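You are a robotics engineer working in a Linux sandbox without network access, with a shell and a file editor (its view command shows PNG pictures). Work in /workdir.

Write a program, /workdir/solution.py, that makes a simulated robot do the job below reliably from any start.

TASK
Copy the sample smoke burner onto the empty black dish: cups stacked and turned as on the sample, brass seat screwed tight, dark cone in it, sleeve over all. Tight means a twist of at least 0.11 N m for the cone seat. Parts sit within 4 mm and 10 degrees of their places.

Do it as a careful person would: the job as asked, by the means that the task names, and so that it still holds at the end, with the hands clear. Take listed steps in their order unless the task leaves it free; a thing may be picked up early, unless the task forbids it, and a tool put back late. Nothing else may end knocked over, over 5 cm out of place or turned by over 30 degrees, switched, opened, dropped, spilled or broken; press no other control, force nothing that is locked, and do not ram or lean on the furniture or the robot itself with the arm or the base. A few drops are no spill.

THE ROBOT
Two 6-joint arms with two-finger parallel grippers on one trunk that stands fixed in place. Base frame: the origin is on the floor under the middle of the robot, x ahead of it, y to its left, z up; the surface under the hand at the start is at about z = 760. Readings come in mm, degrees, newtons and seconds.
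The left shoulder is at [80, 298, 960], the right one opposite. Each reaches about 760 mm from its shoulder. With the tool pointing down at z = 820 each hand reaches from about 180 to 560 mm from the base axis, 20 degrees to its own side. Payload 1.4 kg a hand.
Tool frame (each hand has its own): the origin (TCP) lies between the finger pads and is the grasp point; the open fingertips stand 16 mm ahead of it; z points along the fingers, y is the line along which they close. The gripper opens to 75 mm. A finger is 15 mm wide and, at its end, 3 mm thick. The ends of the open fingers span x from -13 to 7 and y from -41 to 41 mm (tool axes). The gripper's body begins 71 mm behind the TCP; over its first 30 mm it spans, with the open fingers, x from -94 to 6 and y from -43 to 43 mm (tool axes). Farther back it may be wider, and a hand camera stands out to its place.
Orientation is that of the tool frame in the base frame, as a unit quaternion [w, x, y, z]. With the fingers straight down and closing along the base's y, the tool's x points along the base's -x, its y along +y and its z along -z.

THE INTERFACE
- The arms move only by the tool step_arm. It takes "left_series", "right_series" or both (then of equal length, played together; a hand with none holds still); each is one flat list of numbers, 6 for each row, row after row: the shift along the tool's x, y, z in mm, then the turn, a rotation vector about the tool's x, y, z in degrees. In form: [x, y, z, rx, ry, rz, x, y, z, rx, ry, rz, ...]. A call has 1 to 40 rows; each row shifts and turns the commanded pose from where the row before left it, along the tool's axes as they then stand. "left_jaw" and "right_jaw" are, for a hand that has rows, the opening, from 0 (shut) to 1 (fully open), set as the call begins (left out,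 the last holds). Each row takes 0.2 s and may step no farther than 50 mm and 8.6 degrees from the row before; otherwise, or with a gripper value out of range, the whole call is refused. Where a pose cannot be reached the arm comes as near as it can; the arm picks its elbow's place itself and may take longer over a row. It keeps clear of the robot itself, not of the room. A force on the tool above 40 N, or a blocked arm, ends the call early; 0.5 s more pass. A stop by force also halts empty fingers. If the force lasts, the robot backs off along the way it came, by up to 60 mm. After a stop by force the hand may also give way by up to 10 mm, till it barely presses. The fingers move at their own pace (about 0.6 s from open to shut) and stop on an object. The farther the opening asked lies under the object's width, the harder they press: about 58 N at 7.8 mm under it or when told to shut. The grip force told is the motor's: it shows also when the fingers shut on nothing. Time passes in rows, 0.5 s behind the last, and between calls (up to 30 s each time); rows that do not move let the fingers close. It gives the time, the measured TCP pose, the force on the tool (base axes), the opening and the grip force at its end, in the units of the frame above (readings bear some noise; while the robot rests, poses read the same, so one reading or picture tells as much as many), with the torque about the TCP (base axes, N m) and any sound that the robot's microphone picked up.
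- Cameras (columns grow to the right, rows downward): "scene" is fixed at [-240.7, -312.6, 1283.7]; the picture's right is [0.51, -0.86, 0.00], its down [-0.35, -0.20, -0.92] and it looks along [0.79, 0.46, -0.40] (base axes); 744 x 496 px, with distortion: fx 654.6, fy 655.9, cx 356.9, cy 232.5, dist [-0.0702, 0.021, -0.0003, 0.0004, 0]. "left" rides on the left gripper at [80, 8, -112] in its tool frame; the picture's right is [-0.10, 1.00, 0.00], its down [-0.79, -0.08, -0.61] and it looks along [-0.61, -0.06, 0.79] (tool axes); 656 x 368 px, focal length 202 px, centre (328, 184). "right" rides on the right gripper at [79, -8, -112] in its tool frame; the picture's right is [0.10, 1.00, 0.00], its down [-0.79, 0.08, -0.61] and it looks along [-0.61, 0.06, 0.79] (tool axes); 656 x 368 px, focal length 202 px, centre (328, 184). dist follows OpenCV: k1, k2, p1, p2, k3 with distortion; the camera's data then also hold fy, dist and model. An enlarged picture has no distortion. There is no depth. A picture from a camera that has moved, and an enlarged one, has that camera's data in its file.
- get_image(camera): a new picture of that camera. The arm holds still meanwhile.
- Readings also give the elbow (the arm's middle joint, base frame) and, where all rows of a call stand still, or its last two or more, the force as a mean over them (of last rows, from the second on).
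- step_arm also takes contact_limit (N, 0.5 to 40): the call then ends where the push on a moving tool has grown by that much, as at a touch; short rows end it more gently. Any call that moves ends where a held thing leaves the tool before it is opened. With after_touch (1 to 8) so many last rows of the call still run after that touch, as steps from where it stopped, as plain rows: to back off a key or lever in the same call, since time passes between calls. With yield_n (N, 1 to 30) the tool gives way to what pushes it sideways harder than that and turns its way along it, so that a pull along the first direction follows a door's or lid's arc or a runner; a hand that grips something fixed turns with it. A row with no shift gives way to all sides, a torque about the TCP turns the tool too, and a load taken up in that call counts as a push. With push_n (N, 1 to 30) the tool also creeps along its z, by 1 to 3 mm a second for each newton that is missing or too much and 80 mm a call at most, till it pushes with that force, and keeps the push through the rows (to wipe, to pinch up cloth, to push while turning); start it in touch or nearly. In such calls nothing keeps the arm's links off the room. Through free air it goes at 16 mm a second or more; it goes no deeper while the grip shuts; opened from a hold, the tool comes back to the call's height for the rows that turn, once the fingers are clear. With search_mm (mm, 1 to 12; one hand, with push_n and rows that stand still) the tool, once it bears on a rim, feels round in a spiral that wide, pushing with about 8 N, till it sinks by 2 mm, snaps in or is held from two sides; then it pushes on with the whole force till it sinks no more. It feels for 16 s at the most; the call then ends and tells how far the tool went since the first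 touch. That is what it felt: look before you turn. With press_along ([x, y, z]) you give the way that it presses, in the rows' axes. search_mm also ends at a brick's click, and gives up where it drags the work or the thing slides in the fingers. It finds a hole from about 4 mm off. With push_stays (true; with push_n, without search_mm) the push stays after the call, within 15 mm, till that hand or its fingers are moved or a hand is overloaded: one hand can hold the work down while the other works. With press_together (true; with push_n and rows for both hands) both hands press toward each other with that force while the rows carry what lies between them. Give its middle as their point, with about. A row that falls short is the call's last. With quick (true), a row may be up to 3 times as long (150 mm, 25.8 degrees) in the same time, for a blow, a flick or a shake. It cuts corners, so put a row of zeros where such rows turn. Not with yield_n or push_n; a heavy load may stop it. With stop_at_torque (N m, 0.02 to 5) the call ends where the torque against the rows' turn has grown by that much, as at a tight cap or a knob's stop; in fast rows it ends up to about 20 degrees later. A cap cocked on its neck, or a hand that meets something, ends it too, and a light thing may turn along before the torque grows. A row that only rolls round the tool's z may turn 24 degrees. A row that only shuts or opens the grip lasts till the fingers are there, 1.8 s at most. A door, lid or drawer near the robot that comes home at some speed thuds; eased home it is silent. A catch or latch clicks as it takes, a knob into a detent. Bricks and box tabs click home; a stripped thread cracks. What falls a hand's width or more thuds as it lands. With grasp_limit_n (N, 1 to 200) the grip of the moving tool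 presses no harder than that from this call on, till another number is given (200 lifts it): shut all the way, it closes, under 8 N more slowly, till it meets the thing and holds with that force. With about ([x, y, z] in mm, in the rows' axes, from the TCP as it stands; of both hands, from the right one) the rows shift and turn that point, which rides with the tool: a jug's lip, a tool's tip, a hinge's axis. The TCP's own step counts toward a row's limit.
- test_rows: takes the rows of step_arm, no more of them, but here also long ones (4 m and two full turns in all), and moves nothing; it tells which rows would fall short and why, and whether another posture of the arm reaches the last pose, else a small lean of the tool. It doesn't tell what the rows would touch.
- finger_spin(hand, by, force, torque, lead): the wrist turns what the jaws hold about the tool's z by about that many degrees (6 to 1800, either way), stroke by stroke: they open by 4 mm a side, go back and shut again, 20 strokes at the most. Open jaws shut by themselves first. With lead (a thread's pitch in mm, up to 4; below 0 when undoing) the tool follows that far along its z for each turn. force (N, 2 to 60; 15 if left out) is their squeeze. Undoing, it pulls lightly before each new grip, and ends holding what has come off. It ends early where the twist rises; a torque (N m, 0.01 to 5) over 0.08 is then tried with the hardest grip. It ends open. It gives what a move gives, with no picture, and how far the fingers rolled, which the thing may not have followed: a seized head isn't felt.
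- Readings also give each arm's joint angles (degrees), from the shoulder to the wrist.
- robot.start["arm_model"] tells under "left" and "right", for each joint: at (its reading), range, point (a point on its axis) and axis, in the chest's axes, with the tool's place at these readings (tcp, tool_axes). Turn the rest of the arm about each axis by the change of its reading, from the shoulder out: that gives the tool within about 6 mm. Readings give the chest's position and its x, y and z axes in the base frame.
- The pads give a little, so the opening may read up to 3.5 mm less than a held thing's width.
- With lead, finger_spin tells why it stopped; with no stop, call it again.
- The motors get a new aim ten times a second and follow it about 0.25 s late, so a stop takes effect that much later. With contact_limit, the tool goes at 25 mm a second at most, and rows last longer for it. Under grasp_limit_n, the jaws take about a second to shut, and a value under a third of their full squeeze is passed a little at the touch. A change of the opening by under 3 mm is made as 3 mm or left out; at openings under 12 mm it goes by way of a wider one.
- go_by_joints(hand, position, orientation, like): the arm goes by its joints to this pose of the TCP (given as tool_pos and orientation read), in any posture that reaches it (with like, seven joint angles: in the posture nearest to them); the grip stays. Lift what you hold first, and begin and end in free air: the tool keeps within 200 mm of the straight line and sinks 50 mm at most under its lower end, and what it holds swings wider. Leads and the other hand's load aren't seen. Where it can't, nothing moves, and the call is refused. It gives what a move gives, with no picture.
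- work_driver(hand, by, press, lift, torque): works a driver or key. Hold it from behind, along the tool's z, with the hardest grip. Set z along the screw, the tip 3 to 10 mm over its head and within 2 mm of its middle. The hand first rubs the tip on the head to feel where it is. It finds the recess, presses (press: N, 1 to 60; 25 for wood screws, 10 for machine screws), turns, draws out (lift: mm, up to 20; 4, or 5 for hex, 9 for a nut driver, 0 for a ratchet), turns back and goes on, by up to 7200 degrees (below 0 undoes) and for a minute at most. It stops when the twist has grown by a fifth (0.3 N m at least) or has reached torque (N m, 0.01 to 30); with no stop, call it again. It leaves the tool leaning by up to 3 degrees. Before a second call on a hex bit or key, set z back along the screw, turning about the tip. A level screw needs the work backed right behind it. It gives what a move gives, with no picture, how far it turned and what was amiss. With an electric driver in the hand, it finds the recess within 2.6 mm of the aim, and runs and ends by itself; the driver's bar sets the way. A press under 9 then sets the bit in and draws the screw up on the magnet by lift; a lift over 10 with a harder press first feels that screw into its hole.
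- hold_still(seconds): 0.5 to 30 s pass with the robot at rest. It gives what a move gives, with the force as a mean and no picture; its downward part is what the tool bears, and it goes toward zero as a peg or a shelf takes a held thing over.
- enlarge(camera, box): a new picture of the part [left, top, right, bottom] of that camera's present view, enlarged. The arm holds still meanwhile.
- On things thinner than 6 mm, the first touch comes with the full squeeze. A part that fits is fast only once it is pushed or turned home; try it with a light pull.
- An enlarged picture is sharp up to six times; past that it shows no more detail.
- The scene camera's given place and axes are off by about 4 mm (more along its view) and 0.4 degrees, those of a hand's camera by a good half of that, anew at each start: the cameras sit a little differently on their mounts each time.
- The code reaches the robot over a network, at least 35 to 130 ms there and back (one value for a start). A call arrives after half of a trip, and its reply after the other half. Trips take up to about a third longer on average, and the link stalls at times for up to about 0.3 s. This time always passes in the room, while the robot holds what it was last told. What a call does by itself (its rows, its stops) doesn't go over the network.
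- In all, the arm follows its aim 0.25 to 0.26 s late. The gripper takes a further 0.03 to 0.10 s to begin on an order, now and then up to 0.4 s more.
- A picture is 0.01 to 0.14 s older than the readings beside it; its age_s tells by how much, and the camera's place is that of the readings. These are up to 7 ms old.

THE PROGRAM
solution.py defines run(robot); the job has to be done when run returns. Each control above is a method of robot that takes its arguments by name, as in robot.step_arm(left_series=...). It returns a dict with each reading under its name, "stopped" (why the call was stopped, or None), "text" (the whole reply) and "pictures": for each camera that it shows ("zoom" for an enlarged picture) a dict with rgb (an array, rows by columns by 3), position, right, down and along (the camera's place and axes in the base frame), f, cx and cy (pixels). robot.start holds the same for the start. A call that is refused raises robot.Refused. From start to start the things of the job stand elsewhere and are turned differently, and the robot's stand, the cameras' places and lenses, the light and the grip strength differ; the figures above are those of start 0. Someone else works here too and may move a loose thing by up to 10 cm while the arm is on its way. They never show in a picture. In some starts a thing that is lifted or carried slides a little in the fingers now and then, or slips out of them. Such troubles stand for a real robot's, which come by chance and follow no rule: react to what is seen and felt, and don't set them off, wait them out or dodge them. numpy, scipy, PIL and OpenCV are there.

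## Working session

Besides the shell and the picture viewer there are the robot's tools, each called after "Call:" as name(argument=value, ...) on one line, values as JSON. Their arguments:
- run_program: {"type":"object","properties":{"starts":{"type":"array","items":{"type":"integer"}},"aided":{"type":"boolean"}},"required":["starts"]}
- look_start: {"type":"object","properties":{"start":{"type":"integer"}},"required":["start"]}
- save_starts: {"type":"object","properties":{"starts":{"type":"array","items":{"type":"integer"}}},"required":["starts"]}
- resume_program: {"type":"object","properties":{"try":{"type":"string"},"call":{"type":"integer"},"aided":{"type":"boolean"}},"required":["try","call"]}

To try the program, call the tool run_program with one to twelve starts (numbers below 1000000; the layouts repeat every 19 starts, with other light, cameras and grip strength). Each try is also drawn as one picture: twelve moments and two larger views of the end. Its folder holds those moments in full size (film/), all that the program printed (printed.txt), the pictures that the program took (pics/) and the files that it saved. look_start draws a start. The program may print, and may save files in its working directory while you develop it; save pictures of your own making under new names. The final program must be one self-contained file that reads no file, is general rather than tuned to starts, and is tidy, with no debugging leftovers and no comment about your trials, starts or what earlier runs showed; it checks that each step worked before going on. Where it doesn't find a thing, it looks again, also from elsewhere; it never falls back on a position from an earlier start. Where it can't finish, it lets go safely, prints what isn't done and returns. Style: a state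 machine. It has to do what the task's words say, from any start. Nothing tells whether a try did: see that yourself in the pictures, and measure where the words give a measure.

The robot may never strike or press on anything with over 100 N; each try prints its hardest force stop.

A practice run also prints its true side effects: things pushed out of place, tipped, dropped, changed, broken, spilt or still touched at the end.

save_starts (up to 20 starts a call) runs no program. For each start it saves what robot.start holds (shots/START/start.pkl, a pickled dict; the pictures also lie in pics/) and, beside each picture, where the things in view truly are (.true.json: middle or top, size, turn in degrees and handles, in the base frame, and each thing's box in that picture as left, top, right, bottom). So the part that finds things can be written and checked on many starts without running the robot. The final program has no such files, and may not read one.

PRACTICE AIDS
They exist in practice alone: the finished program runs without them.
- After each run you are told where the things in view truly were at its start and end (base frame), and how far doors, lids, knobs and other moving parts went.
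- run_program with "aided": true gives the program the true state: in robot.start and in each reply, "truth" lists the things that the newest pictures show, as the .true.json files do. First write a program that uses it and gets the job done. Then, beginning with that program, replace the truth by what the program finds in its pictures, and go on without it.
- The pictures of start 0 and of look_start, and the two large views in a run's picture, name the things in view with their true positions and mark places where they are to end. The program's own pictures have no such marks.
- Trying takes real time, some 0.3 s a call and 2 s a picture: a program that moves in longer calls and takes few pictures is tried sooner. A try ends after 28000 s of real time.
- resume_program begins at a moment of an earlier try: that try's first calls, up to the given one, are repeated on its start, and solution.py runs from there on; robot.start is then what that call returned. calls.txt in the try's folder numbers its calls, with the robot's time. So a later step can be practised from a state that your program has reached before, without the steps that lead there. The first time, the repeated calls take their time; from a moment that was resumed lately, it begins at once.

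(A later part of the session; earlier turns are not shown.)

View /workdir/v/m.png

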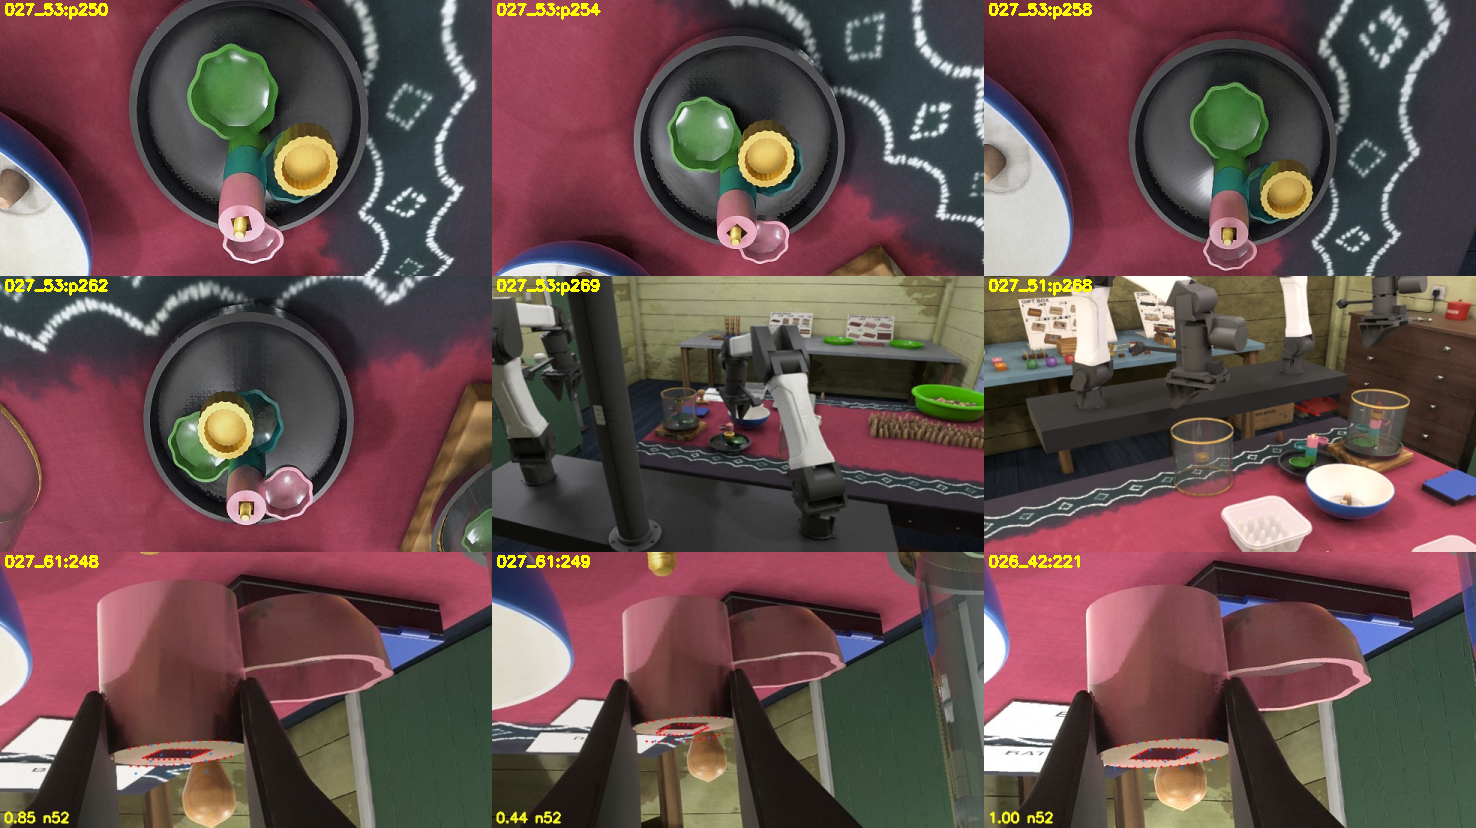

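```bash
cd /workdir && ls && cat build.sh && wc -l p*.py && cat p4_bench.py
```

```text
bak
bak2
build.sh
cal.pkl
devbase.py
devhook.py
devmove.py
dv.py
e1.py
e2.py
e3.py
e3base.py
e4.py
e4base.py
e5.py
e6.py
e7.py
e8.py
e9.py
ed.py
fitdev.py
kin.py
lib.py
lint.py
mont.py
p1_geom.py
p2_vision.py
p2b_search.py
p2c_fallen.py
p3_arm.py
p4_bench.py
p5_plan.py
p6_job.py
pc.py
pf.py
pics
pv.py
res.py
runs
shots
solution.py
start0
t0.py
t1.py
t10.py
t11.py
t12.py
t13.py
t13b.py
t14.py
t15.py
t16.py
t17.py
t18.py
t19.py
t2.py
t20.py
t21.py
t22.py
t23.py
t24.py
t25.py
t26.py
t27.py
t28.py
t29.py
t3.py
t30.py
t31.py
t32.py
t33.py
t34.py
t35.py
t36.py
t37.py
t38.py
t4.py
t5.py
t6.py
t7.py
t8.py
t9.py
tr.sh
v
#!/bin/bash
cd /workdir
python3 - "$1" <<'P'
import sys,ast
parts='p1_geom p2_vision p2b_search p2c_fallen p3_arm p4_bench p5_plan p6_job'.split()
src='\n\n\n'.join(open(p+'.py').read().strip('\n') for p in parts)+'\n'
if sys.argv[1]=='dev': src+=open('devhook.py').read()
ast.parse(src); open('solution.py','w').write(src); print(src.count('\n'),'lines')
P
   149 p1_geom.py
   319 p2_vision.py
   107 p2b_search.py
   133 p2c_fallen.py
   393 p3_arm.py
   452 p4_bench.py
   196 p5_plan.py
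   629 p6_job.py
    16 pc.py
    11 pf.py
    11 pv.py
  2416 total
# ---------------------------------------------------------------------------------------------------
# The bench: where the things are, how to see them, and how to get about between them
# ---------------------------------------------------------------------------------------------------

BULKY = ("dish", "sample", "sleeve")
THINGS = (*BULKY, *LEAVES, "seat", "cone")
SEARCH_AREA = ((170, -470), (650, 430))
STAND_FRONT, STAND_TOP = 160.0, 860.0
ROBOT_BODY = [(STAND_FRONT + 15 - 1e5, 0, 1e5, STAND_TOP + 2),  # obstacles are upright cylinders: x, y, radius, top
              (0, 0, 35, 1500), (60, 300, 55, 1000), (60, -300, 55, 1000)]
BACK_ROW, BACK_ROW_TOP = 78.0, 835.0  # whatever stands this far behind the dish's middle is kept clear of
STOCK_ROW = 110.0                     # and from this far behind it on stand other cones
LOOKOUTS = [(280, 90, -10, 10), (330, 50, 30, 18), (310, 240, -45, 12), (280, 290, 5, 2)]  # x, y, yaw, tilt
LOOKOUT_HEIGHT = 990.0
DETAIL = {"seat": 3.0, "cone": 4.0}  # pixels per mm; finer pictures show only the knurl and the grain
ALL_ROUND = np.arange(0.0, 360.0, 5.0)


def hull_points(name, pose, margin):
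    rings = [ring(radius + margin, z, 12, x) for x, radius, z0, z1 in solids(name) for z in (z0, z1 + margin)]
    return carry(pose, np.concatenate(rings)[:, 0])


def cylinders(name, pose, margin):
    return [(pose @ shift(x), radius + margin, z0, z1) for x, radius, z0, z1 in solids(name)]


def behind_stand(cameras, point):
    """From which of the cameras the robot's own stand hides a small thing at the point."""
    x, _, z = point
    share = (x - 12 - STAND_FRONT) / np.maximum(x - 12 - cameras[..., 0, 3], 1e-3)
    return (share < 1) & (z + share * (cameras[..., 2, 3] - z) < STAND_TOP + 5)


class NoWay(Setback):
    """No way to a pose or a view keeps clear of the things and of the other arm."""


@dataclass
class Sighting:
    """A thing's pose in a hand's camera; its place gets better as the arm's errors become known."""
    arm: Arm
    reading: np.ndarray
    pose: np.ndarray

    def place(self):
        return self.arm.true_pose(self.reading) @ self.arm.mount @ self.pose


class Bench:
    def __init__(self, robot):
        self.robot = robot
        self.arms = [Arm(robot, hand) for hand in HANDS]
        self.calibration = Calibration(self.arms)
        self.standing = {}  # sightings of the things that stand on the table
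        self.built = {}     # poses, in the dish's frame, of the parts that are on it
        self.lying = {}     # poses of the parts that have fallen over or into the dish
        self.lost = {}      # where things that are missing were last
        self.dropped = {}   # where parts fell, until they are in a hand again
        self.shifts = Counter()
        self.alarms = []    # where the fixed camera has shown the sleeve away from its place
        self.back_row = []
        self.strictness = 1.0  # with the looks of a part that is searched for
        self.home = None    # the dish's pose when its heading was read, unless it has been moved since

    def other(self, arm):
        return self.arms[1 - self.arms.index(arm)]

    def place(self, name):
        if name in self.built:
            return self.place("dish") @ self.built[name]
        return upright(self.standing[name].place())

    def places(self):
        return {name: self.place(name) for name in (*self.standing, *(self.built if "dish" in self.standing else ()))}

    def missing(self):
        known = {*self.standing, *self.built, *self.lying, *(arm.load for arm in self.arms)}
        return [name for name in THINGS if name not in known]

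    def lose(self, name, pose, dropped=False):
        for known in (self.standing, self.built, self.lying):
            known.pop(name, None)
        self.lost[name] = pose
        if dropped:
            self.dropped[name] = pose
        self.note_moved(name)

    def note_moved(self, name):
        self.shifts[name] += 1
        if name == "dish":
            self.home = None

    def obstacles(self, but=()):
        things = [(*pose[:2, 3], radius, pose[2, 3] + top) for name, place in self.places().items() if name not in but
                  for pose, radius, _, top in cylinders(name, place, 0)]
        for inset, radius in ((10, 13), (30, 31)) if "sample" in self.standing else ():
            plinth = carry(self.place("sample"), np.c_[CORNERS * (PLINTH_HALF - inset), np.zeros(4)])
            things += [(x, y, radius, z) for x, y, z in plinth]
        unseen = [(*pose[:2, 3], 160, TABLE + 175) for name, pose in self.lost.items()
                  if name in BULKY and name in self.missing()]
        return things + unseen + self.back_row + ROBOT_BODY

    def hollow_dish(self):
        """The dish as obstacles to fingers that reach into it."""
        dish = self.place("dish")
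        rim = [(x, y, -1, z - 2) for x, y, z in carry(dish, ring(DISH_RADIUS - 2, DISH_HEIGHT, 120)[:, 0])]
        middle = [(0, DISH_RADIUS, 0, DISH_FLOOR - 5), *solids("dish")[1:]]
        return rim + [(*dish[:2, 3], radius, TABLE + top) for _, radius, _, top in middle]

    def floor_at(self, point):
        return TABLE + DISH_FLOOR * (norm((self.place("dish")[:3, 3] - point)[:2]) < DISH_INNER)

    # Seeing

    def blockers(self, arm, name):
        """What may hide the thing from the hand's camera, in that camera's frame."""
        back, blockers = inv(arm.camera), []
        for other, place in self.places().items():
            if other == "dish" and name in LEAVES:
                blockers.append((back @ place, 6.0, 0, POST_TOP))
            elif other not in (name, *BULKY):
                blockers += cylinders(other, back @ place, 0.5)
        for holder in self.arms:
            if holder.load not in (None, name, "sleeve"):
                blockers += cylinders(holder.load, back @ holder.load_pose, 1.5)
        return blockers

    def measure(self, arm, name, guess, spread, turns=(0,), rolls=(0,), post=False, least=0.58):
        """Fits the thing's outline near the guess. Returns the fit and its picture, or twice None."""
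        if arm.sees(hull_points(name, guess, 0)).mean() < 0.3:
            return None, None
        near = [other for other in [self.other(arm)] if norm((other.pose - guess)[:3, 3]) < 230]
        pictures = [arm.view(hull_points(name, guess, 2.5 * spread[0]), near)]
        if post:
            pictures.append(arm.view(carry(guess, [[0, 0, POST_TOP - 50], [0, 0, POST_TOP + 30]])))
        seen = inv(arm.camera) @ guess
        if name in DETAIL:
            pictures = [pictures[0].shrunk(DETAIL[name] * seen[2, 3] / pictures[0].focal)]
        guesses = [spin(Z, roll) @ seen @ spin(Z, turn) for roll in rolls for turn in turns]
        outline, hops = OUTLINES[name], 60 * (name in BULKY)
        if name == "sleeve":
            guesses += [seen @ shift(*1.3 * spread[0] * corner) for corner in CORNERS]
            outline = partial(outline, foot_hidden=name in self.built)
            if "dish" in self.standing and norm((guess - self.place("dish"))[:3, 3]) < 110:
                hops = 0  # they would catch on the dish's rim
        elif name not in BULKY and lean(guess) > 30:
            outline = partial(fallen_outline, name)
        fit = fit_outline(pictures, outline, guesses, spread, self.blockers(arm, name), hops)
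        by_shape = name in BULKY or lean(guess) > 30 or (fit.support > 0.88 and name not in self.missing())
        known = by_shape or colour_match(pictures[0], name, fit.pose)[0] > (0.05 if fit.support > 0.8 else 0.25)
        return (fit, pictures[0]) if known and fit.support > least else (None, None)

    def sight(self, arm, name, guess=None, slack=4.0, post=False):
        """Looks for a thing standing on the table, at a guessed place or else where it last was."""
        fresh, count = guess is not None, self.calibration.count(arm)
        before = self.place(name) if name in self.standing else self.lost.get(name, guess)
        guess = shift(*(guess if fresh else before)[:2, 3], foot_height(name)) @ spin(Z, heading(before))
        doubt = 4.0 if count == 0 else 1.8 if count < 4 else 0.8
        slack, square = max(slack, 3.5 * doubt), (post and self.home is None) or (fresh and name in LEAVES)
        spread = [slack, slack, (1.5 if name in DETAIL else 4) * doubt, doubt, doubt, 15 if square else 2]
        least = 0.7 if count == 0 else max(0.58, 0.72 * self.strictness * (fresh and name not in BULKY))
        fit, picture = self.measure(arm, name, guess, spread, (0, 30, -30) if square else (0,),
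                                    (0,) if count else (0, -4, 4), post, least)
        if fit is None:
            return False
        found = arm.camera @ fit.pose
        if abs(found[2, 3] - guess[2, 3]) > 9 * doubt or lean(found) > 4 + 2 * doubt:
            return False
        turn = wrap(heading(guess) - heading(found))
        if name in LEAVES:
            direction, lead = peak_direction(ALL_ROUND, leaf_matches(picture, name, fit.pose, ALL_ROUND))
            if lead > 0.3 and abs(wrap(direction, 90)) < 25:
                turn = direction
            elif fresh:
                return False
        fit.pose = fit.pose @ spin(Z, 90 * round(turn / 90))
        same_eye = name not in self.standing or self.standing[name].arm is arm
        if doubt < 1 and norm((found - before)[:2, 3]) > (9 if same_eye else 18):
            self.note_moved(name)
        self.standing[name] = Sighting(arm, arm.reading, fit.pose)
        if fit.support > 0.7 and name not in ("sample", *DETAIL):
            self.calibration.add(arm, fit, f"{name} {self.shifts[name]}", TABLE)
        return True

    def put(self, arm, name, pose):
        """Notes that a thing has been moved to the pose."""
        self.standing[name] = Sighting(arm, arm.reading, inv(arm.camera) @ pose)
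        self.shifts[name] += 1

    def confirm(self, arm, name, slack=4.0, post=False):
        """Sights a thing anew. If it is no longer there, it has to be searched for."""
        if not (self.sight(arm, name, slack=slack, post=post) or self.sight(arm, name, slack=12.0, post=post)):
            self.lose(name, self.place(name))
            raise Setback(f"the {name} is not where it was")

    def locate_seat(self, arm):
        """Takes the place of the dish, and the seat's height, from the sight of the seat on the post."""
        spread = [4, 4, 1.5, 0.8, 0.8, 0.1]
        fit, _ = self.measure(arm, "seat", self.place("seat"), spread)
        if fit is None:
            self.confirm(arm, "dish", 8.0)
            fit, _ = self.measure(arm, "seat", self.place("seat"), spread)
        if fit is not None:
            found, dish = arm.camera @ fit.pose, self.place("dish")
            dish[:2, 3] = found[:2, 3]
            self.put(arm, "dish", dish)
            self.built["seat"] = shift(z=found[2, 3] - dish[2, 3])
        return fit is not None

    def read_leaves(self, arm):
        """Takes the dish's heading from the leaves of the cups on it. Tells whether they were clear to see."""
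        dish, cups = self.place("dish"), [name for name in self.built if name in LEAVES]
        picture = arm.view(carry(dish, np.concatenate([ring(52, z, 12)[:, 0] for z in (BOSS_TOP, STACK_TOP)])))
        seen = inv(arm.camera) @ dish
        column = [(seen, HUB_RADIUS + 1, 0, BOSS_TOP + len(cups) * HUB_HEIGHT)]
        matches = [leaf_matches(picture, name, seen @ self.built[name], ALL_ROUND, column) for name in cups]
        turn, lead = peak_direction(ALL_ROUND, np.mean(matches, 0))
        if lead > 0.25:
            self.standing["dish"].pose = self.standing["dish"].pose @ spin(Z, turn)
        return lead > 0.25

    def inspect(self, arm, name):
        """The pose of a part on the dish, or None if it or the dish is not seen."""
        if not self.sight(arm, "dish"):
            return None
        if name == "cone":
            return self.cross_bearings(arm, self.place(name), 6.0)
        fit, picture = self.measure(arm, name, self.place(name), 3 * [3] + 3 * [1 if name == "sleeve" else 3])
        if fit is None and name == "sleeve":
            fit, picture = self.measure(arm, name, self.place(name), [8, 8, 6, 4, 4, 1])
        if fit is None:
            return None
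        turn, lead = 0, 0
        if name in LEAVES:
            turn, lead = peak_direction(ALL_ROUND, leaf_matches(picture, name, fit.pose, ALL_ROUND))
        return arm.camera @ fit.pose @ spin(Z, 90 * round(turn / 90) * (lead > 0.4))

    def cross_bearings(self, arm, guess, doubt):
        """The cone's pose over the seat. One camera tells its distance badly, so the other helps if it sees both."""
        seat, rim, waist = self.place("seat"), [[0, 0, SEAT_HEIGHT]], [[0, 0, 4]]
        weights, offsets, found = [], [], None
        for eye in (arm, self.other(arm)):
            if norm((eye.camera - seat)[:3, 3]) > 380:
                continue
            base, _ = self.measure(eye, "seat", seat, [4, 4, 2, 0.8, 0.8, 0.1])
            error = np.zeros(3) if base is None else (eye.camera @ base.pose - seat)[:3, 3]
            cone, _ = self.measure(eye, "cone", shift(*error) @ guess, [2.5, 2.5, 2.5, doubt, doubt, 0.1])
            if base is not None and cone is not None:
                cone, base = eye.camera @ cone.pose, eye.camera @ base.pose
                along = (cone - eye.camera)[:3, 3] / norm((cone - eye.camera)[:3, 3])
                across = np.cross(along, [0, 0, 1]) / norm(along[:2])
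                rows = np.array([across / 0.3, np.cross(along, across) / (0.4 if eye is arm else 1.2), along / 3])
                weights.append(rows)
                offsets.append(rows @ (carry(cone, waist) - carry(base, rim))[0])
                found = cone if found is None else found
        if found is None:
            return None
        offset = np.linalg.lstsq(np.concatenate(weights), np.concatenate(offsets), rcond=None)[0]
        return shift(*(carry(seat, rim) + offset - carry(found, waist))[0]) @ found

    def candidates(self, picture, camera, name):
        """Poses at which a picture may show the thing, without those that other things take up or hide."""
        places, poses = self.places(), []
        for score, x, y in scan(picture, camera, name, SEARCH_AREA):
            pose = shift(x, y, foot_height(name))
            room = solids(name)[0][1]
            taken = any(norm(place[:2, 3] - [x, y]) < 0.9 * (room + solids(other)[0][1])
                        for other, place in places.items() if other != name)
            behind = "sample" in places and name != "sample" and concealed(
                carry(inv(camera) @ pose, [[0, 0, 15]]), [(inv(camera) @ places["sample"], 45, 0, 140)])[0]
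            stock = "dish" in places and name not in BULKY and x > places["dish"][0, 3] + STOCK_ROW
            if score > 0.1 and not (taken or behind or stock):
                poses.append(pose)
        return poses

    def search(self, arm, names, points=None):
        """Searches the hand's present view, or the part of it around the points."""
        picture, reading = arm.view(points), arm.reading
        for name in names:
            for pose in self.candidates(picture, arm.true_pose(reading) @ arm.mount, name)[:3]:
                if self.sight(arm, name, pose):
                    break

    def find_standing(self, name):
        """Looks for a lost thing around where it last was."""
        point = np.r_[self.lost[name][:2, 3], TABLE + solids(name)[-1][3] / 2]
        for turn in (0, 40, -40):
            if name in self.missing():
                arm = self.go_look(point, 380 if name in BULKY else 330, turn, 5)
                if not self.sight(arm, name, self.lost[name], 10.0):
                    self.search(arm, [name])

    def bare_view(self, arm, point, reach):
        """A picture around the point, in which all known things but the dish's bowl are covered."""
        picture = arm.view(point + round_body([(reach, -10), (reach, 25)], 12))
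        for name, place in self.places().items():
            hulls = [round_body([(radius + 1, z0), (radius + 1, z1)], 16, x) for x, radius, z0, z1 in solids(name)]
            plinth = [(*PLINTH_HALF * corner, z) for corner in CORNERS for z in (-PLINTH_HEIGHT, 0)]
            for hull in {"dish": hulls[1:], "sample": [*hulls, plinth]}.get(name, hulls):
                corners = carry(inv(arm.camera) @ place, hull)
                if corners[:, 2].min() > 20:
                    picture.cover(corners)
        return picture

    def find_fallen(self, name):
        """Looks, by its colour, for a small part around where it fell or was lost. It may lie any way up."""
        near, tried = np.r_[self.dropped.get(name, self.lost[name])[:2, 3], TABLE], []
        for reach, turn, tilt in ((110, 0, 5), (150, 50, 15), (150, -50, 15), (300, 0, 0)):
            arm = self.go_look(near, 240 + 0.5 * reach, turn, tilt)
            picture = self.bare_view(arm, near, reach)
            spots = colour_spots(picture, arm.camera, name, (near[:2] - reach, near[:2] + reach))
            for spot in spots[spots[:, 0] < self.place("dish")[0, 3] + STOCK_ROW][:3]:
                if all(norm(spot - earlier) > 15 for earlier in tried):
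                    tried.append(spot)
                    with suppress(NoWay):
                        if self.examine(name, spot):
                            return

    def examine(self, name, point):
        """Tells whether the part lies near the point, and notes how."""
        views, arm = [], None
        for turn, tilt in ((0, 5), (35, 20), (-35, 10), (70, 10), (-70, 10)):
            arm = self.go_look(point, 220, turn, tilt, arm)
            views.append(FallenView(self.bare_view(arm, point, 55), arm.camera, name, point, self.floor_at(point)))
            views.sort(key=lambda view: -view.fits[0][0])
            merit, pose = views[0].fits[0]
            if merit < (0.2, 0.32, 0.4, 0.45, 0.45)[len(views) - 1] * self.strictness:
                return False
            point = carry(pose, [middle_of(name)])[0]
            merit, pose = fit_fallen(views[:3]) if len(views) >= 3 else (0, None)
            if merit > (0.55 if len(views) < 5 else 0.45) * self.strictness:
                self.lost[name] = pose
                if lean(pose) > 10 or self.floor_at(point) > TABLE or not self.sight(arm, name, pose):
                    self.lying[name] = pose
                return True
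        return False

    def check_load(self, arm):
        """Measures how the held thing sits in the fingers. If it has not slid, fainter edges will do."""
        for spread, least in ([3, 3, 3, 4, 4, 4], 0.58), ([7, 7, 7, 12, 12, 8], 0.58), ([0.2, 0.2, 0.2, 1, 1, 1], 0.42):
            fit, _ = self.measure(arm, arm.load, arm.pose @ arm.held, spread, least=least)
            if fit is not None:
                arm.held = arm.mount @ fit.pose
                return True
        return False

    # Getting about

    def route(self, arm, goal):
        """A way up, across and down to the goal that is as low as the things on the table allow."""
        start, obstacles, other = arm.true_pose(arm.aim), self.obstacles(), self.other(arm)
        other = other.spheres(other.pose, load=other.cargo)

        def raised(pose):
            return [pose, *arm.attainable(shift(z=[25, 55, 90, 130, 170, 210]) @ pose)]

        def room(way):
            apart = arm.distance(way[::2], other).min()
            return min(arm.clearance(way, obstacles, load=arm.cargo).min(), 0.7 * apart - 5)

        middle = np.radians(arm.azimuth((start + goal)[:3, 3] / 2))
        vias = [[tool_pose([*arm.base[:2] + out * np.array([np.cos(middle), np.sin(middle)]), 1000],
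                           np.degrees(middle), 12)] for out in (330, 250)]
        sidestep = arm.attainable(shift(y=[80 * arm.side]) @ start)
        ends = sorted(itertools.product(raised(start), raised(goal)), key=lambda pair: pair[0][2, 3] + pair[1][2, 3])
        best = (-np.inf, None)
        for via, (a, b) in itertools.product([[], *vias, sidestep], ends):
            across = np.concatenate([arm.sweep(to, start=at) for at, to in zip([a, *via], [*via, b])])
            if arm.margin(across).min() < min(1, arm.margin(start)):
                continue
            clear = room(across)
            if clear > best[0]:
                up, down = arm.attainable(arm.straight(a, start=start)), arm.attainable(arm.straight(goal, start=b))
                best = (clear, np.concatenate([up, across, down]))
            if clear > 18:
                break
        if best[0] < 4:
            raise NoWay(f"the {arm.hand} arm has no clear way")
        return best[1]

    def mind_sleeve(self, arm, way):
        """The sleeve is tall and may be moved; near it, the fixed camera tells whether it still stands in its place."""
        if "sleeve" not in self.standing:
            return
        place = self.place("sleeve")[:2, 3]
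        if arm.clearance(way, [(*place, SLEEVE_RADIUS + 100, TABLE + SLEEVE_HEIGHT)], load=arm.cargo).min() < 10:
            score, *spot = max(scan(*self.scene(), "sleeve", (place - 120, place + 120)), default=(0, *place))
            if score > 0.22 and all(norm(spot - known) > 28 for known in (place, *self.alarms)):
                self.alarms.append(np.array(spot))
                self.lose("sleeve", shift(*spot, TABLE))
                raise Setback("the sleeve has been moved")

    def travel(self, arm, goal, **options):
        step = to_step(inv(arm.true_pose(arm.aim)) @ goal)
        if norm(step[:3]) > 12 or norm(step[3:]) > 4:
            way = self.route(arm, goal)
            self.mind_sleeve(arm, way)
            arm.follow(way, still=1, **options)
            self.mind_sleeve(arm, shift(z=[0, -50]) @ goal)
        elif options:
            arm.drive([], still=3, **options)

    def park(self, arm):
        """Takes the hand out of the way, unless it carries the sleeve."""
        if arm.load != "sleeve":
            self.travel(arm, tool_pose([270, 380 * arm.side, 1000], 10 * arm.side, 10))

    def lookouts(self, arm):
        """Goes to one place after another from which the hand's camera overlooks the table."""
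        self.park(self.other(arm))
        for x, y, yaw, tilt in LOOKOUTS:
            pose = tool_pose([x, y * arm.side, LOOKOUT_HEIGHT], yaw * arm.side, tilt)
            if arm.margin(pose) > 1 and arm.load != "sleeve":
                with suppress(NoWay):
                    self.travel(arm, pose)
                    yield pose

    def viewpoint(self, arm, point, distance, turn=0.0, tilt=15.0, others_way=None):
        """A pose from which the camera sees the point clear of the fingers, as near as may be to the one asked."""
        turns, tilts, far = (a.ravel() for a in np.meshgrid(range(-75, 76, 15), range(0, 41, 10), [1, 1.2, 1.45]))
        poses = tool_pose(np.zeros(3), arm.azimuth(point) + turns, tilts)
        ahead = distance * far[:, None] * np.array([0, -0.24, 0.97])
        poses[:, :3, 3] = point - carry(poses @ arm.mount, ahead[:, None])[:, 0]
        cost = np.abs(turns - turn) + 1.5 * np.abs(tilts - tilt) + 100 * far
        usable = (arm.margin(poses) > 4) & (arm.clearance(poses, self.obstacles(), load=arm.cargo) > 25)
        usable &= ~behind_stand(poses @ arm.mount, point)
        other = self.other(arm)
        avoid = other.spheres(other.pose if others_way is None else others_way, load=other.cargo)
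        return next((poses[index] for index in cost.argsort() if usable[index] and poses[index, 1, 3] * arm.side > -200
                     and arm.distance(poses[index], avoid) > 40), None)

    def go_look(self, point, distance, turn=0.0, tilt=15.0, preferred=None):
        """Brings a hand's camera to a view of the point, and returns that arm."""
        for arm in sorted(self.arms, key=lambda arm: (arm is not preferred, norm((arm.base - point)[:2]))):
            if arm.load != "sleeve":
                self.park(self.other(arm))
                pose = self.viewpoint(arm, point, distance, turn, tilt)
                if pose is not None:
                    self.travel(arm, pose)
                    return arm
        raise NoWay("no hand can get a view of the place")

    def scene(self):
        """A picture from the fixed camera, and that camera's pose."""
        shot = self.robot.get_image(camera="scene")["pictures"]["scene"]
        return Picture.of(shot), camera_pose(shot)

    def scene_hints(self, names):
        """Points at which the fixed camera seems to show the things."""
        scene = self.scene()
        return [(name, pose[:3, 3]) for name in names for pose in self.candidates(*scene, name)[:2]]
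```

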